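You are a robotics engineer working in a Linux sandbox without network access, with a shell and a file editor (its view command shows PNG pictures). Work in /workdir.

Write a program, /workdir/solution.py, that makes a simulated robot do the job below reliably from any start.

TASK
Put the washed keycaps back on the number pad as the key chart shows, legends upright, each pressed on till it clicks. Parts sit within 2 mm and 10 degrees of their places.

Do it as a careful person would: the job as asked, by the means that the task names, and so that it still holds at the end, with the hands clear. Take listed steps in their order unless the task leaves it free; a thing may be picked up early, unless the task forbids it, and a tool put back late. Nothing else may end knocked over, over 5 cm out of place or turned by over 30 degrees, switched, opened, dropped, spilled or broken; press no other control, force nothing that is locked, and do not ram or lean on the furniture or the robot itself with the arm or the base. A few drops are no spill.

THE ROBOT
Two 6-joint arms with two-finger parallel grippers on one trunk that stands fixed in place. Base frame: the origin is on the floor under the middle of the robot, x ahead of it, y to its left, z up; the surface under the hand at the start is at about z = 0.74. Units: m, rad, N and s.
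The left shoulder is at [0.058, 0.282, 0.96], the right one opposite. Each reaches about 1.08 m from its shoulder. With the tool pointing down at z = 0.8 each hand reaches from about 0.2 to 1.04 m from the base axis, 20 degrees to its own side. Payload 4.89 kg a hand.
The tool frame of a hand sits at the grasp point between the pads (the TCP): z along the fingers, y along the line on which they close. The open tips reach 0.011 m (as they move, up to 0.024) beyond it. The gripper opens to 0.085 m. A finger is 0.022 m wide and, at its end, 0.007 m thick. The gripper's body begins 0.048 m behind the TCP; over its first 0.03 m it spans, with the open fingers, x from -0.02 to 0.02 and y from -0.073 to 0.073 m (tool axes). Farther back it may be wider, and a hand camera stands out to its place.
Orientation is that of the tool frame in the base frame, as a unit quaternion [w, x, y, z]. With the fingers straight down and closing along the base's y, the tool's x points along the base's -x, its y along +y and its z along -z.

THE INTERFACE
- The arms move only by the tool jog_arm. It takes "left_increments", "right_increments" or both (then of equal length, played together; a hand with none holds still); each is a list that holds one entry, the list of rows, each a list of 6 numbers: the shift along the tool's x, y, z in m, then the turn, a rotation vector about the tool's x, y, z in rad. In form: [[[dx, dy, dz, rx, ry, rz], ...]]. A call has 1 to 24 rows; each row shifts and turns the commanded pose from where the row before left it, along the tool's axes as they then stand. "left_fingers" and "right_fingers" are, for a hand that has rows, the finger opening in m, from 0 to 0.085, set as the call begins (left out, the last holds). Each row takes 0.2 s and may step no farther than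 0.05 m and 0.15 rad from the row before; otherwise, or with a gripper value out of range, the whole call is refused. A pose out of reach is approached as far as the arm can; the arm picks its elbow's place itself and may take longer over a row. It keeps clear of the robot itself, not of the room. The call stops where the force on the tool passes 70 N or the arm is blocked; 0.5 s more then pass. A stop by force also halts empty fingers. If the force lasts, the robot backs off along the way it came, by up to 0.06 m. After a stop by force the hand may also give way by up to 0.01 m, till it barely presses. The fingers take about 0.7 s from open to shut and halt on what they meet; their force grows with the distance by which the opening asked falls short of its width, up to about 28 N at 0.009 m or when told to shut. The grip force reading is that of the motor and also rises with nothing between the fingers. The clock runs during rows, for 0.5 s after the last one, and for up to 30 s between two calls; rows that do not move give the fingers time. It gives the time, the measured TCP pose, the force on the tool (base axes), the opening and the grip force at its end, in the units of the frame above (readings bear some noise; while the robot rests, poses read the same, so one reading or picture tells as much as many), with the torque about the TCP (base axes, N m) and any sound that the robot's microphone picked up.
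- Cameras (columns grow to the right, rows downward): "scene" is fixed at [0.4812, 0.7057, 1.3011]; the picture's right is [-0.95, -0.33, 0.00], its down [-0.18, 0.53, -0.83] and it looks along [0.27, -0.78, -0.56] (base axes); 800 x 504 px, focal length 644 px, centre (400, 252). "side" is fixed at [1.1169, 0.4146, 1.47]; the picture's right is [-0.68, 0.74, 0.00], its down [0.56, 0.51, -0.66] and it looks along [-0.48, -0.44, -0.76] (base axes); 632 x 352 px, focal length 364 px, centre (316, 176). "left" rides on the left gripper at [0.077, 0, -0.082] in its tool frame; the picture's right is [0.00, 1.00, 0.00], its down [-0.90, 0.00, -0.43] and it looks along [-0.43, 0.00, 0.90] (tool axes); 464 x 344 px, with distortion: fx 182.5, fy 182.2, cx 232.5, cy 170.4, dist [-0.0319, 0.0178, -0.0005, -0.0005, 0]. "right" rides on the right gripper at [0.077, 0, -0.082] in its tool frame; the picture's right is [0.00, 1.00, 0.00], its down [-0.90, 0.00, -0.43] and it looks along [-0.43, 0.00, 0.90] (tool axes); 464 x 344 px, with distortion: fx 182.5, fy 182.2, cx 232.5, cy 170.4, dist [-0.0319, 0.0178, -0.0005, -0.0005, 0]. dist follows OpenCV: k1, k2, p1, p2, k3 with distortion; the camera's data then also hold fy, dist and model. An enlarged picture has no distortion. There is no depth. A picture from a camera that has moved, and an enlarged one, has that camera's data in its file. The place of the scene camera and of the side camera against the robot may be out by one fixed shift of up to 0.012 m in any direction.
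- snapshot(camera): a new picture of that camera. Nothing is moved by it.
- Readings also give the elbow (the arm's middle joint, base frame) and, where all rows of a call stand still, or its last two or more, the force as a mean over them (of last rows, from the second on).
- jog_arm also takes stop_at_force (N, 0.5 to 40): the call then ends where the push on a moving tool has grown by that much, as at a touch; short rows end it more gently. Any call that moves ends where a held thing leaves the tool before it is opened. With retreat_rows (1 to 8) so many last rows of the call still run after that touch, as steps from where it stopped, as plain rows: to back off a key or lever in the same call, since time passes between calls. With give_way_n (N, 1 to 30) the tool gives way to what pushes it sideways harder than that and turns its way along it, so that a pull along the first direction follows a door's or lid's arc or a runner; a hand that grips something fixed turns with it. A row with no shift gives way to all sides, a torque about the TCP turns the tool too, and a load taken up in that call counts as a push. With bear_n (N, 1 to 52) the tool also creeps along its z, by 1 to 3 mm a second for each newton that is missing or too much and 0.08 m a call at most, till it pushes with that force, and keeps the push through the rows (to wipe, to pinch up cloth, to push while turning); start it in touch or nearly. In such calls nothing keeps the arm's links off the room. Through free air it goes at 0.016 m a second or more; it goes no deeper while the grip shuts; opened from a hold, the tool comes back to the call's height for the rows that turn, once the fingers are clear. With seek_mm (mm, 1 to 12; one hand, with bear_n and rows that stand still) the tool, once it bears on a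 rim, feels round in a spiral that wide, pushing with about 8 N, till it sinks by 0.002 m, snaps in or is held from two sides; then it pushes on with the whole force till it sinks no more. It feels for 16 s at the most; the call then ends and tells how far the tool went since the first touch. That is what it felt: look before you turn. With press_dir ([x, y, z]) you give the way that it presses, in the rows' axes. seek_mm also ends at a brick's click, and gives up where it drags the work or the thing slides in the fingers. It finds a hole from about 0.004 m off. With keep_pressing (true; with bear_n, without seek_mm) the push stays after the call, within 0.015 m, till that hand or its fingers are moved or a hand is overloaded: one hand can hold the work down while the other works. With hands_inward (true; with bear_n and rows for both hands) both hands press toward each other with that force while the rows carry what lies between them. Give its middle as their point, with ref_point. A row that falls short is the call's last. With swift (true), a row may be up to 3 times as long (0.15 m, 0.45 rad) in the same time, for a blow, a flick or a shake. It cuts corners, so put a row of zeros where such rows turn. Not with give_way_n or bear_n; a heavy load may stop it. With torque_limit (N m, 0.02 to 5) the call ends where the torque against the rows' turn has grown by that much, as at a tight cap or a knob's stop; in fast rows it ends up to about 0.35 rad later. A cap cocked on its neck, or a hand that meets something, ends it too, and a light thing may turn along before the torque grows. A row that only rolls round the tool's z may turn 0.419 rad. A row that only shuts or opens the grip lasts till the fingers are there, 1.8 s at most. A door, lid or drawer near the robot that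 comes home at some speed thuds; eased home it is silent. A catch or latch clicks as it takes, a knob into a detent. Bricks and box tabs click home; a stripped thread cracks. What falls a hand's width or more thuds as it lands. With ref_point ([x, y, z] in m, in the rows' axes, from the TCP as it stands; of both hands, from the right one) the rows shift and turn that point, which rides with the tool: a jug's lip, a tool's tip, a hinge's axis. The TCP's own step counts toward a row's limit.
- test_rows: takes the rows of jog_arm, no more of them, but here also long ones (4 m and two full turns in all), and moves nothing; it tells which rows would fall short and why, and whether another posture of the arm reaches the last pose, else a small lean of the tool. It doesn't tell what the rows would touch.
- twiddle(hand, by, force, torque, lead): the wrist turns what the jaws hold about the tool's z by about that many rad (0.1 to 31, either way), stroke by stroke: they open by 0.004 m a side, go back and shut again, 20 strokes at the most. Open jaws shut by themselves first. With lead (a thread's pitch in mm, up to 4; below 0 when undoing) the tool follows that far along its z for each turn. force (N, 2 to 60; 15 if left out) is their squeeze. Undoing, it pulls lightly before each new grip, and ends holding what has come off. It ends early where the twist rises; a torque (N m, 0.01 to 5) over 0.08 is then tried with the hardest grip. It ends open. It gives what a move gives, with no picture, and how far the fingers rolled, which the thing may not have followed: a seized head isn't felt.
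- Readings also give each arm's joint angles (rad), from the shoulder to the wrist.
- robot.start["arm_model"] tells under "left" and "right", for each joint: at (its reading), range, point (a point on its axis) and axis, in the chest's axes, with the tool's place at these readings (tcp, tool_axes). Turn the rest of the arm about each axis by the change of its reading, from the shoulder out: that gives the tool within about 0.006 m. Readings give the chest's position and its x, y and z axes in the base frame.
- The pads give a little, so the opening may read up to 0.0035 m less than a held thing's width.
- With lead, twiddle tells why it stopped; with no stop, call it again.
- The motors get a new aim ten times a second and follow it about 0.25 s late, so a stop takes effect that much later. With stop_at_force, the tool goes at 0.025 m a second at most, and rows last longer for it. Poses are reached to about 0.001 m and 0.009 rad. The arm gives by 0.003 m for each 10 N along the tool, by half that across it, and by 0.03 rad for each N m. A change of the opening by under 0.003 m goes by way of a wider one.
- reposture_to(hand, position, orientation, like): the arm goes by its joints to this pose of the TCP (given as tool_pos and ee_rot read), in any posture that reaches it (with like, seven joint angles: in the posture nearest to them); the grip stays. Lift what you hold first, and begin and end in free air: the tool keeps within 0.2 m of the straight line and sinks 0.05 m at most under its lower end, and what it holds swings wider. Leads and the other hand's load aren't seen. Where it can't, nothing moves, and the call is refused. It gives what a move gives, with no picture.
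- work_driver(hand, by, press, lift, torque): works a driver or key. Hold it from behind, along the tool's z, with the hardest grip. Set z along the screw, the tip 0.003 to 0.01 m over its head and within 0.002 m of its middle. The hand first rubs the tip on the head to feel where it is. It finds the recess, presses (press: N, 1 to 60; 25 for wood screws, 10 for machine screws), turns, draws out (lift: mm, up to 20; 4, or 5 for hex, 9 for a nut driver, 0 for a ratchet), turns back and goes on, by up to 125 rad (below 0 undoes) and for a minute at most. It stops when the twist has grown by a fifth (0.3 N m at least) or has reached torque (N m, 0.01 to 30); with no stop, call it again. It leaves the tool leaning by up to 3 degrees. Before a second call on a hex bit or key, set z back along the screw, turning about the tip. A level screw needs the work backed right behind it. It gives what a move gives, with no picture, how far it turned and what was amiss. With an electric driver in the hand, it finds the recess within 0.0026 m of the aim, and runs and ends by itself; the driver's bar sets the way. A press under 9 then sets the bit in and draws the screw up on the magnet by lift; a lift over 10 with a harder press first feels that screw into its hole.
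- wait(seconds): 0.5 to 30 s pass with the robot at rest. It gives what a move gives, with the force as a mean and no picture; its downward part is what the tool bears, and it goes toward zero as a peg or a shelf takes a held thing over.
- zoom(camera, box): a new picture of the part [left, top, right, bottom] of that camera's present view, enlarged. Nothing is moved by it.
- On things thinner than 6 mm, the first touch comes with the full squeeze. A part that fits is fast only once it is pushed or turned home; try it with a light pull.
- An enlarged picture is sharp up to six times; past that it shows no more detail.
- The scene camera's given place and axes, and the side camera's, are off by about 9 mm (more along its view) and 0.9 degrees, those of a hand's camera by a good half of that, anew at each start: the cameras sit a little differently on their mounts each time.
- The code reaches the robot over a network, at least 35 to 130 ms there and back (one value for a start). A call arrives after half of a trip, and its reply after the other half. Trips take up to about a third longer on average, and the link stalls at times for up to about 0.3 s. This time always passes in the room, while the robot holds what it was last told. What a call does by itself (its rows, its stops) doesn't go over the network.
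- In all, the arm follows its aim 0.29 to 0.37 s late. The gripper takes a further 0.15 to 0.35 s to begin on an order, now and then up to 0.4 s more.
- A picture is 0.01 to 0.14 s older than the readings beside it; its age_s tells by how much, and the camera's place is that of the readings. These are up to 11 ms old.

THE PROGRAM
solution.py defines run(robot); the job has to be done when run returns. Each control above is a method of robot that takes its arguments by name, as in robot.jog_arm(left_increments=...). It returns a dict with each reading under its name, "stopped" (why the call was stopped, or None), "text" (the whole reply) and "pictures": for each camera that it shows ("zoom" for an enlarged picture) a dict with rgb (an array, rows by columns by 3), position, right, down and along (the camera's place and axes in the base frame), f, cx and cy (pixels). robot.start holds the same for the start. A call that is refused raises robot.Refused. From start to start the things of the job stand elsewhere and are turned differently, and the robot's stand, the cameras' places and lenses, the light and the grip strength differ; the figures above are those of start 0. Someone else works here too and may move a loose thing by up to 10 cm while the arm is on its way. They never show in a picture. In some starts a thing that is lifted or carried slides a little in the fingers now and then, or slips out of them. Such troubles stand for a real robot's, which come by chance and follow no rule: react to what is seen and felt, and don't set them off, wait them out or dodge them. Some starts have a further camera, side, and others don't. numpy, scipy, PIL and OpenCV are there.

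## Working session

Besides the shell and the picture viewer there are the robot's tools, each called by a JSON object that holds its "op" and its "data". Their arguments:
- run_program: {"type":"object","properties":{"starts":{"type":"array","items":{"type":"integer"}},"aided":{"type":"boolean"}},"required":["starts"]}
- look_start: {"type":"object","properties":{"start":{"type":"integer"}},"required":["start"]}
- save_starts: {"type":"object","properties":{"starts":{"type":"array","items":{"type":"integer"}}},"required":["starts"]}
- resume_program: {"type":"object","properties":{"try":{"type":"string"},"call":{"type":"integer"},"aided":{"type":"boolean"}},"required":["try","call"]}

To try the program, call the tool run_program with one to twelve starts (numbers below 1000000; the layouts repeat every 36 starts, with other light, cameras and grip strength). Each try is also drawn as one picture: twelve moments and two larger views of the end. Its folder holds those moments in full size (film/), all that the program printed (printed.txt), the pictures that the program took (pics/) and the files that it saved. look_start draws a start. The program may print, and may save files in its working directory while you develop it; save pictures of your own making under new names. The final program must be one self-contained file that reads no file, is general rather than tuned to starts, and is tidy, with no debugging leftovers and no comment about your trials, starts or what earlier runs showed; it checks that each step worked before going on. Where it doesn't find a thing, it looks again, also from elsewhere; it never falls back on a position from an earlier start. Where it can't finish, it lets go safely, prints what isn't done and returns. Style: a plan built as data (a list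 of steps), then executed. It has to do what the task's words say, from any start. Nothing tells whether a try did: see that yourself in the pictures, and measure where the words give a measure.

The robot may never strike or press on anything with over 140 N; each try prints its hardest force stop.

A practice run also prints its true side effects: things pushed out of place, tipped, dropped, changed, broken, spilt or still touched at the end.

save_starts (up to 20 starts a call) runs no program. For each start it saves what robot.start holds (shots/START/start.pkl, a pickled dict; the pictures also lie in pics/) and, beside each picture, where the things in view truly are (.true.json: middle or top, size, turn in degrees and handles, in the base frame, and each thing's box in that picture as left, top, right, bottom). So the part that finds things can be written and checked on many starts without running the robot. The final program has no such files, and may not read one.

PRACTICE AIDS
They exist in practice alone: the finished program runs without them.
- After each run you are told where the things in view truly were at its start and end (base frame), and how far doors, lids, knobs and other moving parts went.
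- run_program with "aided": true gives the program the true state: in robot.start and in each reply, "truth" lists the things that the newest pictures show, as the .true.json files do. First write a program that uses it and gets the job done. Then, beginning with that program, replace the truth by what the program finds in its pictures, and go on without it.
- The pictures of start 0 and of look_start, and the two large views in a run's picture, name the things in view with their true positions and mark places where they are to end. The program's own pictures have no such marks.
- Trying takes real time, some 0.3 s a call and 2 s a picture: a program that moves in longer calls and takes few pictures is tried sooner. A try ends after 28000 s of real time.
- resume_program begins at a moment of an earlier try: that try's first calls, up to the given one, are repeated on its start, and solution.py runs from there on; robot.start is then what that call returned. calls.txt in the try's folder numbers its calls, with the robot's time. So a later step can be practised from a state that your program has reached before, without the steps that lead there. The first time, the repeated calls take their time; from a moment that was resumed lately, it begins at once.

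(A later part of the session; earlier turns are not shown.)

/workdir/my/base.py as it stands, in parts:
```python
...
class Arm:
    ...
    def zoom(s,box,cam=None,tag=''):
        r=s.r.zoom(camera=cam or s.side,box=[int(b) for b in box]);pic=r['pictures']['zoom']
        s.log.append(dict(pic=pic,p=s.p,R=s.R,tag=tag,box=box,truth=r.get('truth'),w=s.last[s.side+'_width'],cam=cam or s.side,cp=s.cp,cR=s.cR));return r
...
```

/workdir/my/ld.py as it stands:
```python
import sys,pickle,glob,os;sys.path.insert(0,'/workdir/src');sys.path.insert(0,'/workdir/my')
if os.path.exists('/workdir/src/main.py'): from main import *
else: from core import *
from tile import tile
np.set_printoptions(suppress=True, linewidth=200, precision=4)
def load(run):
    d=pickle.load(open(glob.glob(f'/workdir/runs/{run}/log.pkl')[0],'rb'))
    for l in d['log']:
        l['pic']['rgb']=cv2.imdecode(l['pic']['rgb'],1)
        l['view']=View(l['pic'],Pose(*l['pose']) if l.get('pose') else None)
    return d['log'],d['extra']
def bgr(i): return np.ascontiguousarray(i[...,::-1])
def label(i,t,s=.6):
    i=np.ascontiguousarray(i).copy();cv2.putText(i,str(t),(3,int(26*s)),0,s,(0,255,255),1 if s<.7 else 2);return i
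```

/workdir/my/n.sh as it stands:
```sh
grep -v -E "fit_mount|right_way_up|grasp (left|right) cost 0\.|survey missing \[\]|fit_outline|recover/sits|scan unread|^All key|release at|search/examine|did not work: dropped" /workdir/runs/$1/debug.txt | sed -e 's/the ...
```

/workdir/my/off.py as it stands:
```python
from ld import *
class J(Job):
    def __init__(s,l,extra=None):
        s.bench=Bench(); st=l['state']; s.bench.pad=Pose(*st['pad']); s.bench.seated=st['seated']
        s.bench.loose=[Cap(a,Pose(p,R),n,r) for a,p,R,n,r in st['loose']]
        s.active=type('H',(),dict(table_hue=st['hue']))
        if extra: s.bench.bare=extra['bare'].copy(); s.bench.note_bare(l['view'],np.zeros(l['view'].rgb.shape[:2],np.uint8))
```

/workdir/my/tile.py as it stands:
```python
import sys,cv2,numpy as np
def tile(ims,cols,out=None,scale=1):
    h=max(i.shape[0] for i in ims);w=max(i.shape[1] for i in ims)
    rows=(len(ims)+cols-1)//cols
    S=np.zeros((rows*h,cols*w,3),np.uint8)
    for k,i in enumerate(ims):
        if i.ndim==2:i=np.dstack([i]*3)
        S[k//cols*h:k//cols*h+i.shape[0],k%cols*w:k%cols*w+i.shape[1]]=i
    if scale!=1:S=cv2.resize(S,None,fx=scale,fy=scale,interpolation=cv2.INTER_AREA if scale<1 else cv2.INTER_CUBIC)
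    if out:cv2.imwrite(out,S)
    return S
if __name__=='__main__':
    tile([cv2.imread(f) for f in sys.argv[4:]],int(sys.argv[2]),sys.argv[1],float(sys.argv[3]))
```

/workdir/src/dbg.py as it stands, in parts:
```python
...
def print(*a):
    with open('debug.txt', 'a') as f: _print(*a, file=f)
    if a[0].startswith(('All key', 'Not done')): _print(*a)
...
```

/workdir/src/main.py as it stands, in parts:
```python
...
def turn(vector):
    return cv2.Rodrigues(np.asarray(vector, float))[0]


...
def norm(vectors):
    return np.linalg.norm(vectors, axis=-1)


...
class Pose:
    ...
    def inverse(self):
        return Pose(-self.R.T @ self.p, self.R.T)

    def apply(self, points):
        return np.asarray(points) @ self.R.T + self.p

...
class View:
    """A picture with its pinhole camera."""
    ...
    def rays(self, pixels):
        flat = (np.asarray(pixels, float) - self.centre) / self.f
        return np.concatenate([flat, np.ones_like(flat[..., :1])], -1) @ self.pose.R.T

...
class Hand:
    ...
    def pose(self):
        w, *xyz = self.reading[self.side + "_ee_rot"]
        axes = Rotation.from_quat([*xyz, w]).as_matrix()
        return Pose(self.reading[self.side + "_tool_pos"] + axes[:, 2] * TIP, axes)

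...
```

View /workdir/my/o.png

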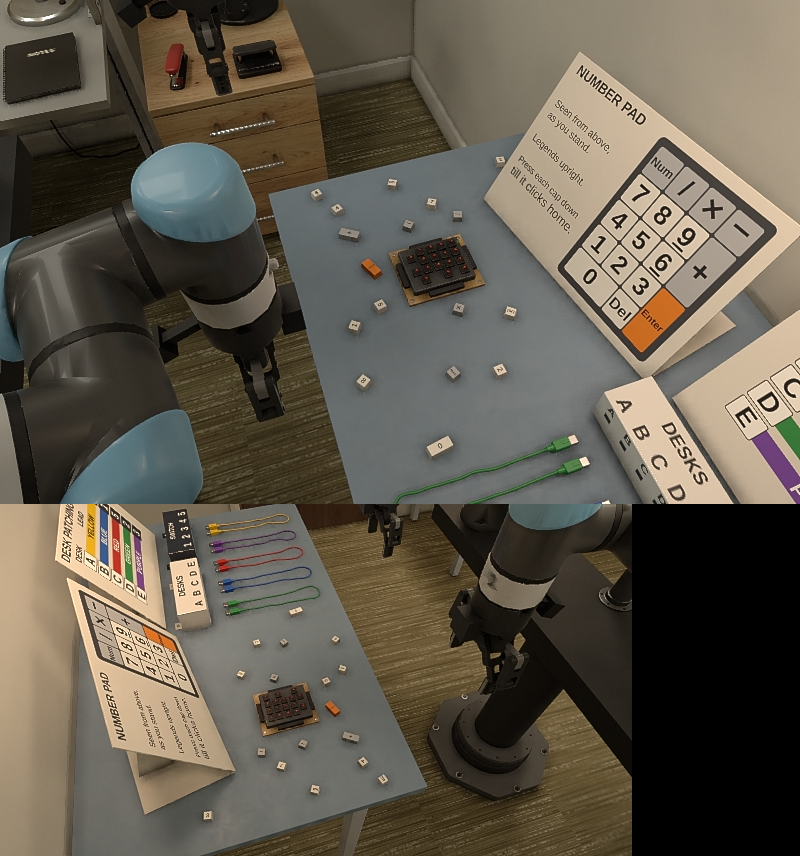

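```bash
cd /workdir/my; cat > t8.py <<'E'
from ld import *
d=pickle.load(open('../shots/33/start.pkl','rb'))
a,b=View(d['pictures']['scene']),View(d['pictures']['side'])
pad=Pose(np.array([.82,.04,.74]),turn(-Z*np.pi/2))
for p,q in [((580,52),(112,243)),((485,201),(234,268)),((644,376),(173,127)),((801,226),(67,75)),((652,377),(181,116)),((603,392),(207,109))]:
    r1,r2=a.rays(p),b.rays(q)
    t=np.linalg.lstsq(np.c_[r1,-r2],b.pose.p-a.pose.p,rcond=None)[0]
    P,Q=a.pose.p+r1*t[0],b.pose.p+r2*t[1]
    print((pad.inverse().apply((P+Q)/2)*1e3).round(),round(norm(P-Q)*1e3))
E
python3 t8.py; for s in 27 30 32; do echo == $s; sh n.sh 028_start$s 190 | tail -42; done
```

```text
[-147.  286.  272.] 5
[-116.  141.    7.] 3
[292. 218.  33.] 17
[257. 366. 273.] 9
[305. 200.  60.] 5
[304. 128.  63.] 5
== 27
#### DROP 81 Num at [32. -3. 66.] seated 0
   86 recover LIES Num 95 mm from last place, pad-local [122.  27.   8.] tilt 97
   98 find_legend new/examine 2 0.99 shift [-22.2   0.3   0. ] yaw -173 w 0.0405 true-est [21.6  5.4 -0.1] yaw -173 tilt 0
   98 find_legend new/examine Num 0.61 shift [ 2.  -4.8  0. ] yaw -179 w 0.0405 true-est [-2.4  1.4  1.9] yaw 179 tilt 97
   98 examine None at [ 0.847 -0.082  0.748] lean 97 | true-est [-0.4 -0.2 -0.2] yaw -1 tilt 97
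make_ready Num did not work: the fingers did not get the cap
   108 recover LIES Num 0 mm from last place, pad-local [122.  27.   8.] tilt 97
   121 find_legend new/examine 2 0.99 shift [-22.1  -1.    0.1] yaw -173 w 0.0400 true-est [22.   4.3 -0.1] yaw -173 tilt 0
   121 find_legend new/examine Num 0.61 shift [ 2.9 -6.4 -0. ] yaw 179 w 0.0400 true-est [-2.   0.3  1.9] yaw -180 tilt 97
   121 examine None at [ 0.847 -0.082  0.748] lean 97 | true-est [-0.3  0.3 -0.2] yaw 1 tilt 97
make_ready Num did not work: the fingers did not get the cap
   130 recover LIES Num 2 mm from last place, pad-local [124.  27.   8.] tilt 97
   143 find_legend new/examine 2 0.99 shift [-23.1   0.7   0. ] yaw -173 w 0.0398 true-est [22.4  6.3 -0.1] yaw -173 tilt 0
   143 find_legend new/examine Num 0.60 shift [ 2.7 -6.4 -0. ] yaw 177 w 0.0398 true-est [-1.6  0.3  1.9] yaw 178 tilt 97
   143 examine None at [ 0.847 -0.084  0.748] lean 97 | true-est [ 0.2  0.1 -0.2] yaw -90 tilt 97
move_aside Num did not work: the fingers did not get the cap
   153 recover LIES Num 0 mm from last place, pad-local [124.  27.   8.] tilt 97
   166 find_legend new/examine 2 0.99 shift [-23.7   0.2  -0.1] yaw -173 w 0.0402 true-est [22.8  5.9 -0.1] yaw -173 tilt 0
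   166 find_legend new/examine Num 0.63 shift [ 4.4 -5.3  0. ] yaw 0 w 0.0402 true-est [-1.2 -0.1  1.9] yaw 178 tilt 97
   166 examine None at [ 0.847 -0.084  0.748] lean 97 | true-est [ 0.1  0.1 -0.2] yaw -1 tilt 97
make_ready Num did not work: the fingers did not get the cap
   175 recover LIES Num 0 mm from last place, pad-local [124.  27.   8.] tilt 97
   188 find_legend new/examine 2 1.00 shift [-23.    0.4  -0.1] yaw -173 w 0.0398 true-est [22.5  5.9 -0.1] yaw -173 tilt 0
   188 find_legend new/examine Num 0.63 shift [ 4.8 -5.5  0. ] yaw 1 w 0.0398 true-est [-1.5 -0.1  1.9] yaw 178 tilt 97
   188 examine None at [ 0.847 -0.084  0.748] lean 97 | true-est [ 0.1  0.1 -0.2] yaw -91 tilt 97
make_ready Num did not work: the fingers did not get the cap
   198 recover LIES Num 1 mm from last place, pad-local [125.  26.   8.] tilt 97
Not done, these caps are not clicked on: Num, /, x, -, 7, 8, 9, +, 4, 5, 6, 1, 2, 3, Enter, 0, Del
real 516 cpu 57
== 30
   166 find_legend new/examine 1 1.00 shift [-2.8 20.5  0.3] yaw -2 w 0.0401 true-est [-1.2 21.1  0.1] yaw -2 tilt 0
   166 find_legend new/examine 8 0.99 shift [ -4.2 -21.6   0.4] yaw -91 w 0.0401 true-est [  8.8 -19.9   0.1] yaw -92 tilt 0
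   166 find_legend new/examine x 0.63 shift [ -4.9 -21.6   0.5] yaw 89 w 0.0401 true-est [-1.2  2.1  0.1] yaw 167 tilt 180
   166 examine None at [ 0.884 -0.095  0.746] lean 180 | true-est [ 0.2 -0.1  0.1] yaw 0 tilt 180
   170 grasp right cost 4.0 tilt -0.64 w 0.0180 F 4.5 held [11.5  0.   6. ] None at [ 0.884 -0.095  0.746] lean 180 | true-est [0.6 0.1 0.1] yaw 0 tilt 180
   181 find_legend new/fallen_on_pad / 0.99 shift [-0.1 -0.2  0. ] yaw -6 w 0.0399 true-est [0.  0.4 0.1] yaw -6 tilt 0
   187 find_legend new/examine x 0.61 shift [10.  -4.6  0. ] yaw -36 w 0.0399 true-est [-1.4  0.   2.1] yaw -180 tilt 97
   187 examine None at [0.712 0.01  0.748] lean 97 | true-est [-0.2 -0.6 -0.1] yaw -179 tilt 97
   191 grasp left cost 2.6 tilt 0.77 w 0.0180 F 4.5 held [-6.3  0.  -2.6] None at [0.712 0.01  0.748] lean 97 | true-est [-0.1 -0.6 -0.1] yaw -179 tilt 97
#### DROP 252 7 at [-27.  19.  66.] seated 4
   256 recover LIES 7 9 mm from last place, pad-local [-22.  12.  33.] tilt 97
   261 find_legend new/fallen_on_pad / 0.99 shift [ 0.1 -0.  -0. ] yaw -6 w 0.0398 true-est [ 0.  -0.6  0.1] yaw -6 tilt 0
   261 fallen_on_pad None rough [17. 21.] at [0.831 0.063 0.776] lean 0 | true-est [ 1.  -0.9 -3.4] yaw 177 tilt 97
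   267 grasp left cost 1.4 tilt 0.00 w 0.0195 F 2.3 held [-0.2  0.  -9.8] None rough [17. 21.] at [0.831 0.062 0.776] lean 0 | true-est [-0.   0.6 -2.4] yaw 155 tilt 95
   >> call 269 544.4 stopped in row 22 (left hand): the force on the tool changed by as much as was asked; the commanded pose now lies on the row's line, as far along as the tool got [0.7799
   276 find_legend new/fallen_on_pad / 0.99 shift [-0.3 -0.1 -0. ] yaw -6 w 0.0400 true-est [0.  0.4 0.1] yaw -6 tilt 0
   282 find_legend new/examine 7 0.71 shift [-1.5  7.4  0. ] yaw -102 w 0.0400 true-est [-1.4 -0.3  2.1] yaw -126 tilt 97
   282 examine None at [0.781 0.141 0.748] lean 97 | true-est [-0.5 -0.4 -0.1] yaw -1 tilt 97
make_ready 7 did not work: the fingers did not get the cap
   293 recover LIES 7 72 mm from last place, pad-local [-156.    7.    8.] tilt 97
   298 find_legend new/fallen_on_pad / 0.98 shift [-0.5  0.1  0. ] yaw -6 w 0.0400 true-est [0.  0.4 0.1] yaw -6 tilt 0
   304 find_legend new/examine 7 0.68 shift [-3.5  5.5 -0. ] yaw -115 w 0.0400 true-est [-1.  -0.1  2.1] yaw -138 tilt 97
   304 examine None at [0.826 0.196 0.748] lean 97 | true-est [ 0.6  0.4 -0.1] yaw 90 tilt 97
make_ready 7 did not work: the fingers did not get the cap
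   314 recover LIES 7 1 mm from last place, pad-local [-155.    7.    8.] tilt 97
   319 find_legend new/fallen_on_pad / 0.98 shift [ 0.1 -0.  -0. ] yaw -6 w 0.0402 true-est [0.  0.4 0.1] yaw -6 tilt 0
   325 find_legend new/examine 7 0.67 shift [-3.7  6.6  0. ] yaw -114 w 0.0402 true-est [-0.6 -0.   2.1] yaw -138 tilt 97
   325 examine None at [0.827 0.196 0.748] lean 97 | true-est [ 0.3 -0.5 -0.1] yaw 90 tilt 97
move_aside 7 did not work: the fingers did not get the cap
   335 recover LIES 7 1 mm from last place, pad-local [-155.    7.    8.] tilt 97
   340 find_legend new/fallen_on_pad / 0.98 shift [-0.4 -0.1  0. ] yaw -7 w 0.0399 true-est [0.  0.4 0.1] yaw -6 tilt 0
   346 find_legend new/examine 7 0.68 shift [-3.5  5.9  0. ] yaw -115 w 0.0399 true-est [-1.2 -0.3  2.1] yaw -138 tilt 97
   346 examine None at [0.827 0.195 0.748] lean 97 | true-est [ 0.4 -0.4 -0.1] yaw -0 tilt 97
make_ready 7 did not work: the fingers did not get the cap
   356 recover LIES 7 1 mm from last place, pad-local [-155.    6.    8.] tilt 97
   361 find_legend new/fallen_on_pad / 0.98 shift [-0.3  0.2  0. ] yaw -7 w 0.0398 true-est [0.  0.4 0.1] yaw -6 tilt 0
   367 find_legend new/examine 7 0.68 shift [-4.5  5.7  0. ] yaw -116 w 0.0398 true-est [-0.9 -0.1  2.1] yaw -138 tilt 97
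   367 examine None at [0.826 0.195 0.748] lean 97 | true-est [-0.3  0.  -0.1] yaw 90 tilt 97
make_ready 7 did not work: the fingers did not get the cap
   377 recover LIES 7 1 mm from last place, pad-local [-154.    6.    8.] tilt 97
Not done, these caps are not clicked on: 7, 8, 9, +, 4, 5, 6, 1, 2, 3, Enter, 0, Del
real 1023 cpu 86
== 32
   79 grasp right cost 1.3 tilt -0.13 w 0.0164 F 5.5 held [-1.5  0.  -7.7] Num at [ 0.926 -0.114  0.746] lean 0 | true-est [ 0.5  0.6 -0.1] yaw -1 tilt 0
#### DROP 173 - at [49. 18. 66.] seated 3
   177 recover LIES - 86 mm from last place, pad-local [135.  16.   8.] tilt 97
   188 find_legend new/examine - 0.80 shift [ 0.5 -5.7 -0.1] yaw -179 w 0.0400 true-est [-1.5  0.4  1.9] yaw 90 tilt 97
   188 examine None at [ 0.886 -0.045  0.748] lean 97 | true-est [-0.4 -0.3 -0.3] yaw 90 tilt 97
   193 grasp right cost 2.7 tilt -0.77 w 0.0175 F 5.7 held [ 5.8 -0.  -2.3] None at [ 0.886 -0.045  0.748] lean 97 | true-est [ 0.7 -0.3  0.7] yaw 71 tilt 97
   264 grasp left cost 1.9 tilt -0.38 w 0.0167 F 5.6 held [-2.8 -0.  -6.3] 9 at [1.004 0.151 0.746] lean 0 | true-est [ 0.6 -0.3 -0.1] yaw -0 tilt 0
#### DROP 280 9 at [10. 19. 66.] seated 6
   284 recover LIES 9 1 mm from last place, pad-local [ 9. 19. 32.] tilt 0
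#### DROP 345 1 at [-67.   4.  66.] seated 10
   349 recover LIES 1 6 mm from last place, pad-local [-66.  10.   8.] tilt 97
   361 find_legend new/examine 0 1.00 shift [-5.2 25.3  0. ] yaw 151 w 0.0400 true-est [ 8.9 24.4 -0.1] yaw 152 tilt 0
   361 find_legend new/examine 1 0.73 shift [13.1 28.8  0.1] yaw -29 w 0.0400 true-est [-1.1 -1.6  1.9] yaw -89 tilt 97
   361 examine None at [0.88  0.156 0.748] lean 97 | true-est [-0.2  0.2 -0.3] yaw -179 tilt 97
   365 grasp left cost 2.5 tilt 0.12 w 0.0118 F 6.7 held [-5.3  0.   6.1] None rough [18. 18.] at [0.874 0.156 0.748] lean 97 | true-est [ 5.2  0.3 -0.3] yaw -180 tilt 99
   >> call 367 752.8 stopped in row 21 (left hand): the force on the tool changed by as much as was asked; the commanded pose now lies on the row's line, as far along as the tool got [0.8001
   380 find_legend new/examine 1 0.71 shift [ 2.1  8.3 -0. ] yaw -91 w 0.0400 true-est [-1.6 -0.1  1.9] yaw 0 tilt 97
   380 examine None at [0.805 0.197 0.748] lean 97 | true-est [-0.4 -0.4 -0.3] yaw 91 tilt 97
   385 grasp left cost 3.4 tilt 0.90 w 0.0172 F 4.6 held [-7.5  0.  -2.2] None at [0.806 0.197 0.748] lean 97 | true-est [-0.6 -0.4 -0.3] yaw 91 tilt 97
   419 grasp right cost 1.6 tilt -0.26 w 0.0166 F 6.2 held [-2.2  0.  -6.6] 2 at [ 0.94  -0.032  0.746] lean 0 | true-est [-0.2 -0.4 -0.1] yaw 1 tilt 1
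#### DROP 456 3 at [ -4. -41.  66.] seated 12
   460 recover LIES 3 96 mm from last place, pad-local [ -13. -137.    6.] tilt 0
#### DROP 493 0 at [-37. -24.  66.] seated 13
   497 recover LIES 0 72 mm from last place, pad-local [-108.  -15.    8.] tilt 97
   508 find_legend new/examine 0 0.44 shift [ 0.5 19.7 -0. ] yaw 88 w 0.0401 true-est [-1.7 -1.1  1.9] yaw 78 tilt 97
   508 examine None at [0.855 0.198 0.748] lean 97 | true-est [-0.5  0.2 -0.3] yaw 90 tilt 97
   513 grasp left cost 2.1 tilt -0.64 w 0.0367 F 3.8 held [ 6.   0.  -2.8] None at [0.855 0.198 0.748] lean 97 | true-est [-0.4  0.5  0.7] yaw 90 tilt 97
   586 grasp left cost 1.8 tilt -0.26 w 0.0351 F 6.5 held [-7.   0.  -5.6] Enter at [1.004 0.215 0.746] lean 0 | true-est [ 0.9  0.4 -0.1] yaw -1 tilt 0
real 1745 cpu 67
```

```bash
cd /workdir; sed -n 98,110p runs/028_start27/calls.txt | cut -c1-400; echo; sed -n 282,294p runs/028_start30/calls.txt | cut -c1-400;  sed -n 304,314p runs/028_start30/calls.txt | cut -c1-400; grep -E "right_way_up|'/'| / " runs/028_start32/debug.txt | head -20 | cut -c1-250
```

```text
98 146.7 s zoom
99 159.6 s jog_arm
100 163.2 s jog_arm
101 164.5 s jog_arm
102 165.3 s jog_arm
103 166.8 s jog_arm
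104 168.3 s jog_arm
105 173.8 s jog_arm
106 175.6 s jog_arm
107 175.7 s zoom
108 175.8 s zoom
109 179.7 s jog_arm
110 179.8 s zoom

282 561.9 s zoom
283 571.7 s jog_arm
284 575.9 s jog_arm
285 577.2 s jog_arm
286 578.8 s jog_arm
287 579.7 s jog_arm
288 581.2 s jog_arm
289 582.8 s jog_arm
290 588.3 s jog_arm
291 590.5 s jog_arm
292 590.5 s zoom
293 590.7 s zoom
294 593.8 s jog_arm
304 606.2 s zoom
305 613.9 s jog_arm
306 617.4 s jog_arm
307 618.7 s jog_arm
308 620.3 s jog_arm
309 621.2 s jog_arm
310 622.9 s jog_arm
311 624.4 s jog_arm
312 627.0 s jog_arm
313 627.0 s zoom
314 627.2 s zoom
   109 right_way_up 2 views, turned 180, [(180, 0.0), (-90, 0.0), (90, 0.01), (0, 0.0)]
   117 grasp left cost 0.0 tilt 0.00 w 0.0162 F 9.0 held [-0.1 -0.  -6. ] / at [0.825 0.175 0.746] lean 0 | true-est [-0.3 -0.  -0.1] yaw -180 tilt 0
   135 right_way_up 2 views, turned 0, [(90, 0.53), (0, -0.0), (180, 0.03), (-90, -0.48)]
   164 right_way_up 2 views, turned 0, [(90, 1.59), (180, 0.1), (-90, -1.54), (0, -0.03)]
   207 right_way_up 2 views, turned 0, [(-90, -1.53), (0, -0.11), (90, 1.57), (180, 0.12)]
   485 right_way_up 2 views, turned -0, [(-90, -0.05), (0, -0.17), (90, -0.0), (180, 0.12)]
   525 right_way_up 2 views, turned 0, [(90, -0.02), (0, -0.1), (180, 0.05), (-90, -0.05)]
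   563 right_way_up 2 views, turned -0, [(180, 0.01), (-90, -0.6), (90, 0.59), (0, -0.04)]
```

```bash
cd /workdir; grep -h "grasp" runs/028_start*/debug.txt | grep -v rough | grep -E "lean (97|180)" | cut -c1-150; grep -h "grasp" runs/028_start27/debug.txt | cut -c1-150;  grep -h "grasp" runs/028_start30/debug.txt | cut -c1-150
```

```text
   178 grasp left cost 3.5 tilt 0.89 w 0.0164 F 5.7 held [-7.1  0.  -0.8] None at [ 0.763 -0.023  0.748] lean 97 | true-est [-0.1 -0.3  0.1] yaw 0 til
   476 grasp left cost 3.0 tilt -0.64 w 0.0177 F 4.1 held [ 9.5  0.  -6.3] None at [0.723 0.077 0.748] lean 97 | true-est [0.8 0.3 1.1] yaw 2 tilt 97
   551 grasp left cost 3.4 tilt 0.90 w 0.0172 F 6.4 held [-6.4  0.  -2.2] None at [0.634 0.265 0.748] lean 97 | true-est [-0.3 -0.3  0.1] yaw 179 tilt
   574 grasp left cost 3.4 tilt 0.90 w 0.0171 F 6.3 held [-6.9  0.  -1.8] None at [0.687 0.278 0.748] lean 97 | true-est [-0.  -0.2  0.1] yaw 4 tilt 9
   144 grasp left cost 3.5 tilt 0.77 w 0.0180 F 8.2 held [-6.6 -0.   6.7] None at [0.76  0.139 0.746] lean 180 | true-est [ 0.2 -0.4 -0. ] yaw 179 til
   163 grasp left cost 2.1 tilt -0.64 w 0.0176 F 7.4 held [ 5.9 -0.  -3. ] None at [0.76  0.139 0.748] lean 97 | true-est [ 0.9 -0.1  0.8] yaw -84 til
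   137 grasp left cost 3.5 tilt -0.77 w 0.0180 F 3.8 held [6.8 0.  6.8] None at [0.867 0.185 0.746] lean 180 | true-est [-0.1 -0.3  0. ] yaw 90 tilt 1
   157 grasp left cost 3.4 tilt 0.89 w 0.0172 F 4.0 held [-6.8 -0.  -2.7] None at [0.799 0.198 0.748] lean 97 | true-est [-0.1  0.5 -0.1] yaw 179 tilt
   269 grasp left cost 3.5 tilt 0.77 w 0.0179 F 3.6 held [-6.7  0.   7.1] None at [0.766 0.16  0.746] lean 180 | true-est [-0.2 -0.1  0. ] yaw 90 tilt
   290 grasp right cost 3.5 tilt 0.90 w 0.0173 F 3.6 held [-6.6 -0.  -2.7] None at [0.761 0.159 0.748] lean 97 | true-est [-0.2 -0.3 -0.1] yaw -88 til
   360 grasp left cost 2.6 tilt -0.76 w 0.0177 F 3.2 held [ 5.5  0.  -2.8] None at [0.756 0.16  0.748] lean 97 | true-est [-1.1 -0.8  0.9] yaw 110 til
   597 grasp left cost 2.7 tilt 0.77 w 0.0178 F 3.1 held [-5.5 -0.  -2.1] None at [0.773 0.064 0.748] lean 97
   170 grasp right cost 4.0 tilt -0.64 w 0.0180 F 4.5 held [11.5  0.   6. ] None at [ 0.884 -0.095  0.746] lean 180 | true-est [0.6 0.1 0.1] yaw 0 til
   191 grasp left cost 2.6 tilt 0.77 w 0.0180 F 4.5 held [-6.3  0.  -2.6] None at [0.712 0.01  0.748] lean 97 | true-est [-0.1 -0.6 -0.1] yaw -179 til
   177 grasp left cost 3.7 tilt -0.77 w 0.0163 F 7.0 held [9. 0. 1.] None at [ 0.802 -0.039  0.748] lean 97 | true-est [ 0.4  0.3 -0.4] yaw 82 tilt 97
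   344 grasp left cost 2.1 tilt -0.64 w 0.0181 F 6.9 held [ 5.2  0.  -2.8] None at [0.711 0.01  0.748] lean 97 | true-est [-0.2  0.3  0.6] yaw -90 til
   512 grasp left cost 3.4 tilt 0.90 w 0.0172 F 7.6 held [-5.9 -0.  -2.3] None at [0.765 0.2   0.748] lean 97 | true-est [ 0.3  0.3 -0.4] yaw -0 tilt 
   640 grasp right cost 2.1 tilt -0.64 w 0.0178 F 6.7 held [ 6.  -0.  -2.4] None at [ 0.667 -0.011  0.748] lean 97
   715 grasp right cost 2.4 tilt -0.77 w 0.0180 F 7.4 held [11.7  0.   2.5] None at [ 0.847 -0.051  0.758] lean 97 | true-est [ 0.1 -0.3  0.1] yaw -18
   193 grasp right cost 2.7 tilt -0.77 w 0.0175 F 5.7 held [ 5.8 -0.  -2.3] None at [ 0.886 -0.045  0.748] lean 97 | true-est [ 0.7 -0.3  0.7] yaw 71 
   385 grasp left cost 3.4 tilt 0.90 w 0.0172 F 4.6 held [-7.5  0.  -2.2] None at [0.806 0.197 0.748] lean 97 | true-est [-0.6 -0.4 -0.3] yaw 91 tilt 
   513 grasp left cost 2.1 tilt -0.64 w 0.0367 F 3.8 held [ 6.   0.  -2.8] None at [0.855 0.198 0.748] lean 97 | true-est [-0.4  0.5  0.7] yaw 90 tilt
   235 grasp left cost 2.6 tilt -0.77 w 0.0176 F 3.1 held [ 5.2 -0.  -1.9] None at [0.785 0.139 0.748] lean 97 | true-est [ 0.4  0.5 -0.1] yaw -91 til
   372 grasp right cost 2.2 tilt -0.64 w 0.0176 F 3.8 held [ 5.7 -0.  -2.1] None at [ 0.709 -0.     0.748] lean 97 | true-est [ 0.4 -0.7 -0.1] yaw -17
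   187 grasp right cost 3.5 tilt 0.89 w 0.0175 F 7.9 held [-6.3  0.  -2.2] None at [0.815 0.168 0.748] lean 97 | true-est [-0.3 -0.2 -0.3] yaw 3 tilt 
   312 grasp right cost 3.5 tilt -0.77 w 0.0179 F 3.6 held [6.3 0.  7.1] None at [ 0.845 -0.089  0.746] lean 180 | true-est [-0.5 -0.1 -0.1] yaw 91 ti
   334 grasp right cost 3.4 tilt 0.90 w 0.0172 F 4.1 held [-7.3  0.  -2.4] None at [ 0.668 -0.051  0.748] lean 97 | true-est [-0.4 -0.2 -0.3] yaw 180 
   370 grasp right cost 2.7 tilt 0.77 w 0.0176 F 5.0 held [-5.7 -0.  -2.3] None at [ 0.649 -0.043  0.748] lean 97 | true-est [-1.6 -0.  -0.3] yaw -180
   478 grasp left cost 1.6 tilt -0.51 w 0.0177 F 3.5 held [ 5.7  0.  -2.5] None at [0.78  0.14  0.748] lean 97 | true-est [-0.8  0.8  0.7] yaw -91 til
   511 grasp left cost 2.6 tilt -0.77 w 0.0175 F 4.6 held [ 5.4 -0.  -2.5] None at [0.715 0.087 0.748] lean 97 | true-est [-1.  -0.2 -0.3] yaw 176 til
   597 grasp left cost 3.5 tilt 0.77 w 0.0180 F 4.2 held [-6.3 -0.   7.1] None at [0.673 0.093 0.746] lean 180 | true-est [-0.3  0.2 -0.1] yaw -0 tilt
   616 grasp left cost 3.4 tilt 0.90 w 0.0171 F 3.3 held [-7.   0.  -1.9] None at [0.68  0.099 0.748] lean 97 | true-est [ 0.1  0.3 -0.3] yaw 10 tilt 
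   364 grasp left cost 2.6 tilt -0.77 w 0.0176 F 5.2 held [ 6.4 -0.  -2.5] None at [0.712 0.041 0.748] lean 97 | true-est [0.6 0.9 0.8] yaw -69 tilt 9
   77 grasp left cost 0.0 tilt 0.00 w 0.0154 F 4.3 held [-0.3 -0.  -4.9] Num at [ 0.747 -0.106  0.746] lean 0 | true-est [ 0.3  0.2 -0.1] yaw -0 tilt 
   77 grasp left cost 0.0 tilt -0.00 w 0.0155 F 4.4 held [-0.1  0.  -4.3] Num at [ 0.63  -0.071  0.746] lean 0 | true-est [-0.  -0.1  0.1] yaw 1 tilt 
   101 grasp left cost 0.0 tilt -0.00 w 0.0155 F 4.5 held [-0. -0. -4.] / at [0.687 0.084 0.746] lean 0 | true-est [0.3 0.3 0.1] yaw -1 tilt 1
   126 grasp right cost 0.1 tilt -0.06 w 0.0151 F 4.5 held [-0.1 -0.  -3.6] x at [ 0.81  -0.179  0.746] lean 0 | true-est [-0.5 -0.2  0.1] yaw 0 tilt 
   170 grasp right cost 4.0 tilt -0.64 w 0.0180 F 4.5 held [11.5  0.   6. ] None at [ 0.884 -0.095  0.746] lean 180 | true-est [0.6 0.1 0.1] yaw 0 til
   191 grasp left cost 2.6 tilt 0.77 w 0.0180 F 4.5 held [-6.3  0.  -2.6] None at [0.712 0.01  0.748] lean 97 | true-est [-0.1 -0.6 -0.1] yaw -179 til
   208 grasp left cost 0.0 tilt -0.00 w 0.0154 F 4.8 held [ 0.2  0.  -4.9] x at [0.708 0.01  0.746] lean 0 | true-est [-0.2  0.3  0.1] yaw 0 tilt 0
   229 grasp left cost 0.0 tilt -0.00 w 0.0155 F 4.4 held [-0.4  0.  -4.1] - at [0.719 0.222 0.746] lean 0 | true-est [-0.  -0.1  0.1] yaw -0 tilt 0
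   249 grasp right cost 0.3 tilt 0.06 w 0.0157 F 2.5 held [-0.1  0.  -4.1] 7 at [ 0.838 -0.133  0.746] lean 0 | true-est [-0.  -0.   0.1] yaw 0 tilt 0
   267 grasp left cost 1.4 tilt 0.00 w 0.0195 F 2.3 held [-0.2  0.  -9.8] None rough [17. 21.] at [0.831 0.062 0.776] lean 0 | true-est [-0.   0.6 -2.
```

```bash
cd /workdir; for d in runs/02[0-8]_start*; do [ -f $d/debug.txt ] && grep -B8 -m1 -E "grasp.* / at" $d/debug.txt | grep -E "right_way_up|grasp.* / at" | sed -e 's/.*right_way_up//' -e 's/.*\] yaw/ TRUE/' -e 's/.*grasp.*//' | tr '\n' ' ' | sed "s|^|$(basename $d) |" && echo; done | grep views; cat my/yaws.py; cat > solution.py <<'E'
def run(robot):
    print(robot.start["text"])
    for side in ("left", "right"):
        robot.zoom(camera=side, box=[172, 140, 292, 230])
E
```

```text
021_start1  2 views, turned -0, [(90, 0.03), (180, -0.03), (-90, -0.05), (0, 0.0)]  TRUE 0 tilt 0 
021_start10  2 views, turned -0, [(-90, -0.01), (0, -0.03), (90, 0.06), (180, 0.09)]  TRUE 0 tilt 1 
021_start11  2 views, turned 0, [(180, 0.01), (-90, -0.04), (90, 0.05), (0, -0.02)]  TRUE -1 tilt 0 
021_start5  2 views, turned 180, [(90, 0.0), (180, -0.01), (-90, -0.04), (0, 0.01)]  TRUE -1 tilt 0 
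021_start8  2 views, turned 0, [(180, 0.03), (-90, -0.04), (90, 0.06), (0, -0.01)]  TRUE -0 tilt 0 
021_start9  2 views, turned 180, [(180, -0.01), (-90, -0.07), (90, 0.03), (0, -0.04)]  TRUE -1 tilt 0 
024_start15  2 views, turned -0, [(90, -0.03), (0, -0.04), (180, -0.0), (-90, -0.02)]  TRUE 1 tilt 0 
024_start16  2 views, turned 180, [(90, 0.03), (180, 0.01), (-90, -0.04), (0, 0.01)]  TRUE -0 tilt 0 
024_start17  2 views, turned 0, [(90, 0.03), (180, 0.02), (-90, -0.02), (0, 0.04)]  TRUE -0 tilt 0 
024_start19  2 views, turned 0, [(90, 0.02), (180, -0.01), (-90, -0.03), (0, 0.01)]  TRUE -0 tilt 1 
024_start23  2 views, turned 180, [(180, -0.0), (-90, -0.04), (90, 0.07), (0, -0.0)]  TRUE -0 tilt 1 
024_start25  2 views, turned 180, [(180, 0.03), (-90, -0.02), (90, 0.05), (0, -0.01)]  TRUE -1 tilt 0 
025_start12  2 views, turned -0, [(-90, 0.01), (0, -0.02), (90, 0.01), (180, 0.06)]  TRUE 1 tilt 1 
025_start15  2 views, turned 180, [(90, -0.03), (0, -0.03), (180, -0.0), (-90, -0.03)]  TRUE -1 tilt 1 
025_start16  2 views, turned 180, [(90, 0.04), (180, 0.02), (-90, -0.03), (0, 0.01)]  TRUE -1 tilt 1 
025_start17  2 views, turned 180, [(90, 0.03), (180, 0.02), (-90, -0.01), (0, 0.03)]  TRUE -0 tilt 1 
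025_start22  2 views, turned -0, [(90, 0.03), (180, 0.02), (90, 0.03), (0, -0.02)]  TRUE 1 tilt 0 
025_start24  2 views, turned -0, [(180, 0.02), (-90, -0.03), (90, 0.04), (0, -0.03)]  TRUE -1 tilt 1 
025_start3  2 views, turned 180, [(-90, -0.04), (0, -0.05), (90, 0.01), (180, 0.04)]  2 views, turned -0, [(-90, -0.01), (0, -0.04), (90, 0.02), (180, 0.05)]  TRUE 0 tilt 0 
027_start1  2 views, turned -0, [(90, 0.0), (180, -0.03), (-90, -0.08), (0, -0.04)]  TRUE 1 tilt 0 
027_start10  2 views, turned 180, [(-90, 0.02), (0, -0.03), (90, 0.05), (180, 0.07)]  TRUE 0 tilt 0 
027_start12  2 views, turned 0, [(-90, 0.0), (0, -0.03), (90, 0.03), (180, 0.06)]  TRUE 1 tilt 0 
027_start14  2 views, turned 180, [(-90, -0.03), (0, -0.04), (90, 0.03), (180, 0.04)]  TRUE 0 tilt 0 
027_start18  2 views, turned 0, [(180, 0.02), (-90, -0.05), (90, 0.06), (0, -0.01)]  TRUE 0 tilt 0 
027_start20  2 views, turned 180, [(90, 0.0), (0, -0.01), (180, 0.01), (-90, 0.01)]  TRUE 0 tilt 0 
027_start21  2 views, turned 180, [(180, 0.04), (-90, -0.05), (90, 0.08), (0, -0.02)]  TRUE -0 tilt 1 
027_start5  2 views, turned 180, [(90, 0.03), (180, 0.0), (-90, -0.05), (0, 0.01)]  TRUE -0 tilt 0 
028_start26  2 views, turned -0, [(90, 0.01), (180, -0.02), (-90, -0.06), (0, -0.0)]  2 views, turned -0, [(90, 0.01), (180, -0.05), (-90, -0.08), (0, -0.02)]  TRUE 1 tilt 0 
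028_start28  2 views, turned 180, [(90, 0.05), (180, 0.02), (-90, -0.04), (0, 0.03)]  TRUE 0 tilt 0 
028_start29  2 views, turned 180, [(180, 0.04), (-90, -0.03), (90, 0.05), (0, -0.02)]  TRUE -0 tilt 1 
028_start30  2 views, turned 180, [(180, 0.02), (-90, -0.04), (90, 0.03), (0, -0.04)]  TRUE -1 tilt 1 
028_start31  2 views, turned -0, [(180, 0.04), (-90, -0.03), (90, 0.07), (0, -0.02)]  TRUE -0 tilt 0 
028_start32  2 views, turned 180, [(180, 0.0), (-90, 0.0), (90, 0.01), (0, 0.0)]  TRUE -180 tilt 0 
028_start33  2 views, turned 180, [(180, 0.03), (-90, -0.04), (90, 0.06), (0, -0.01)]  TRUE 0 tilt 0 
028_start34  2 views, turned -0, [(-90, 0.0), (0, -0.03), (90, 0.04), (180, 0.06)]  TRUE -1 tilt 1 
028_start35  2 views, turned 180, [(90, 0.02), (180, -0.0), (-90, -0.06), (0, 0.0)]  TRUE -0 tilt 0 
import sys,pickle,glob,numpy as np
from scipy.spatial.transform import Rotation as Ro
np.set_printoptions(suppress=True, linewidth=200, precision=2)
rows=[]
for f in sorted(sum((glob.glob(f'/workdir/runs/{a}*/log.pkl') for a in sys.argv[1:]),[])):
    L=pickle.load(open(f,'rb'))['log']
    P=[l for l in L if 'put_on_stem' in l['stack']]
    for a,b in zip(P,P[1:]):
        if a['tag']==b['tag'] and b['n']-a['n']<=5 and a['tag']!='Del':
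            pad=np.degrees(np.arctan2(a['state']['pad'][1][1,0],a['state']['pad'][1][0,0]))
            ta,tb=a['truth'][a['tag']],b['truth'][a['tag']]; s=a['cam']
            w,*xyz=a['reading'][s+'_ee_rot'];R=Ro.from_quat([*xyz,w]).as_matrix()
            tip=np.array(a['reading'][s+'_tool_pos'])+R[:,2]*.024
            d=(np.array(ta['centre'])+[0,0,.006]-tip)@R*1e3
            rows.append((f.split('/')[3],a['tag'],s,ta['yaw']-pad,tb['yaw']-pad,R[2,0],a['reading'][s+'_width']*1e3,d,ta['tilt'],np.degrees(np.arctan2(R[1,1],R[0,1]))-pad))
y=np.array([r[4] for r in rows]);t=np.array([abs(r[5]) for r in rows]);dz=np.array([r[7][2] for r in rows]);w=np.array([r[6] for r in rows])
print(len(y),np.bincount(abs(y).round().astype(int)))
for lo,hi in((0,.03),(.03,.1),(.1,.15),(.15,.3)): m=(t>=lo)&(t<hi);print('tilt',lo,m.sum(),np.sqrt((y[m]**2).mean()).round(2))
for lo,hi in((-9,-5),(-5,-4.3),(-4.3,-3.5),(-3.5,-2.7),(-2.7,0)): m=(dz>=lo)&(dz<hi);print('dz',lo,m.sum(),np.sqrt((y[m]**2).mean()).round(2))
for r in rows:
    if abs(r[4])>2.5: print(r[0],r[1],r[2],'before %.0f after %.0f tilt %.2f w %.1f'%r[3:7],r[7],r[8],round(r[9]))
```

{"op": "resume_program", "data": {"try": "028_start27", "call": 101}}

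```text
start 27: the program ran to its end; ended at 165 s after 2 calls; force stops 0; side effects: none; picture: runs/029_start27/film.png
truly, at the start (base frame, m): num lock keycap middle [0.746, -0.107, 0.746], turned 68.0 degrees; divide keycap middle [0.96, 0.245, 0.746], turned -2.0 degrees; times keycap middle [0.669, 0.018, 0.746], turned -129.0 degrees; minus keycap middle [0.661, 0.189, 0.746], turned 103.0 degrees; one keycap middle [0.732, 0.239, 0.746], turned 45.0 degrees; two keycap middle [0.871, -0.078, 0.746], turned -173.0 degrees; three keycap middle [0.695, 0.073, 0.746], turned 25.0 degrees; four keycap middle [0.958, -0.035, 0.746], turned 3.0 degrees; five keycap middle [0.856, 0.247, 0.746], turned -73.0 degrees; six keycap middle [0.845, 0.115, 0.746], turned 43.0 degrees; seven keycap middle [0.692, -0.139, 0.746], turned 84.0 degrees; eight keycap middle [0.647, 0.116, 0.746], turned 36.0 degrees; nine keycap middle [0.844, -0.229, 0.746], turned -77.0 degrees; plus keycap middle [0.652, 0.24, 0.746], turned -25.0 degrees; enter keycap middle [0.748, 0.176, 0.746], turned 160.0 degrees; zero keycap middle [0.812, -0.124, 0.746], turned -57.0 degrees
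truly, at the end (base frame, m): num lock keycap middle [0.847, -0.082, 0.748], turned 180.0 degrees; divide keycap middle [0.96, 0.245, 0.746], turned -2.0 degrees; times keycap middle [0.669, 0.018, 0.746], turned -129.0 degrees; minus keycap middle [0.661, 0.189, 0.746], turned 103.0 degrees; one keycap middle [0.732, 0.239, 0.746], turned 45.0 degrees; two keycap middle [0.871, -0.078, 0.746], turned -173.0 degrees; three keycap middle [0.695, 0.073, 0.746], turned 25.0 degrees; four keycap middle [0.958, -0.035, 0.746], turned 3.0 degrees; five keycap middle [0.856, 0.247, 0.746], turned -73.0 degrees; six keycap middle [0.845, 0.115, 0.746], turned 43.0 degrees; seven keycap middle [0.692, -0.139, 0.746], turned 84.0 degrees; eight keycap middle [0.647, 0.116, 0.746], turned 36.0 degrees; nine keycap middle [0.844, -0.229, 0.746], turned -77.0 degrees; plus keycap middle [0.652, 0.24, 0.746], turned -25.0 degrees; enter keycap middle [0.748, 0.176, 0.746], turned 160.0 degrees; zero keycap middle [0.812, -0.124, 0.746], turned -57.0 degrees
clock: 164.5
left_tool_pos: [0.4803, 0.4205, 1.0044]
left_ee_rot: [0.0, 0.0, 1.0, -0.001]
left_force: [0.1, 0.0, -0.3]
left_mean force: [-0.24, 0.02, -0.23]
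left_moment: [0.01, -0.01, 0.0]
left_width: 0.0398
left_finger_force: 0.0
left_joint angles: [-0.326, -0.168, 0.0, 2.082, 1.915, 1.569, -0.326]
left_elbow: [-0.0046, 0.3931, 1.3784]
right_tool_pos: [0.8471, -0.073, 0.7804]
right_ee_rot: [0.136, 0.696, 0.692, -0.134]
right_force: [-0.3, -0.4, 0.1]
right_mean force: [0.17, 0.25, 0.08]
right_moment: [0.0, 0.0, -0.04]
right_width: 0.0
right_finger_force: 20.9
right_joint angles: [0.358, 1.265, 0.0, 0.482, 1.607, 1.93, 1.96]
right_elbow: [0.4356, -0.2719, 1.0878]
right joints allow a turn about the tool's z of: [1.047, -4.887]
chest position: [-0.0, 0.0001, 0.9598]
chest axes: [[1.0, 0.0, 0.0], [0.0, 1.0, 0.0], [0.0, 0.0, 1.0]]
```

```bash
cd /workdir; ls runs/029_start27/pics; python3 -c "
import cv2,glob
f=sorted(glob.glob('runs/029_start27/pics/*.png'))
print(f)
a=cv2.imread(f[-1]);b=cv2.imread('runs/029_start27/film.png')[-400:,640:]
import numpy as np
o=np.zeros((400,a.shape[1]+640,3),'u1');o[:a.shape[0],:a.shape[1]]=a;o[:,a.shape[1]:]=b
cv2.imwrite('my/o.png',o)"
```

```text
124_zoom.json
124_zoom.png
125_zoom.json
125_zoom.png
['runs/029_start27/pics/124_zoom.png', 'runs/029_start27/pics/125_zoom.png']
```

View /workdir/my/o.png

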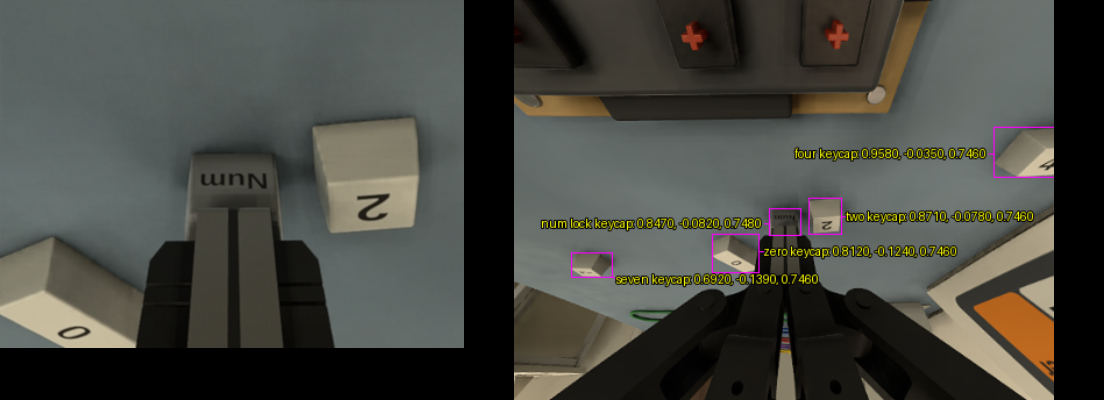

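```bash
cd /workdir/my; cat > t9.py <<'E'
from off import *
import json
out=[]
for f in sorted(glob.glob('/workdir/runs/02[0-8]_start*/log.pkl')):
    run=f.split('/')[-2]; s=int(run.split('start')[1])
    d=pickle.load(open(f,'rb'))
    T={}
    for g in glob.glob(f'../shots/{s}/pics/*.true.json'):
        for t in json.load(open(g))['things']: T[t['name']]=t
    for name,tn in(('/','divide'),('0','zero'),('x','times'),('-','minus'),('+','plus')):
        L=[l for l in d['log'] if 'check_way_up' in l['stack'] and l['tag']==name][:2]
        if len(L)<2: continue
        c=[c for c in L[-1]['state']['loose'] if c[3]==name][0]
        t=L[0]['truth'].get(name) or T[tn+' keycap']
        if norm(np.array(t['centre'][:2])-c[1][:2])>.003: continue
        out.append((run,name,c,t['yaw'],[(l['pic'],l['pose']) for l in L]))
pickle.dump(out,open('wayup.pkl','wb'));print(len(out))
E
python3 t9.py; cat > t10.py <<'E'
from off import *
import main
D=pickle.load(open('wayup.pkl','rb'))
ims=[]
for run,name,c,yaw,pics in D:
    if name!='/': continue
    views=[View({**p,'rgb':cv2.imdecode(p['rgb'],1)},Pose(*q)) for p,q in pics]
    if run in('028_start32','027_start20','025_start15','028_start33','027_start21','028_start28'):
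        for v in views: ims.append(label(bgr(v.rgb),run))
tile(ims,4,'o.png',.75)
E
python3 t10.py
```

```text
186
```

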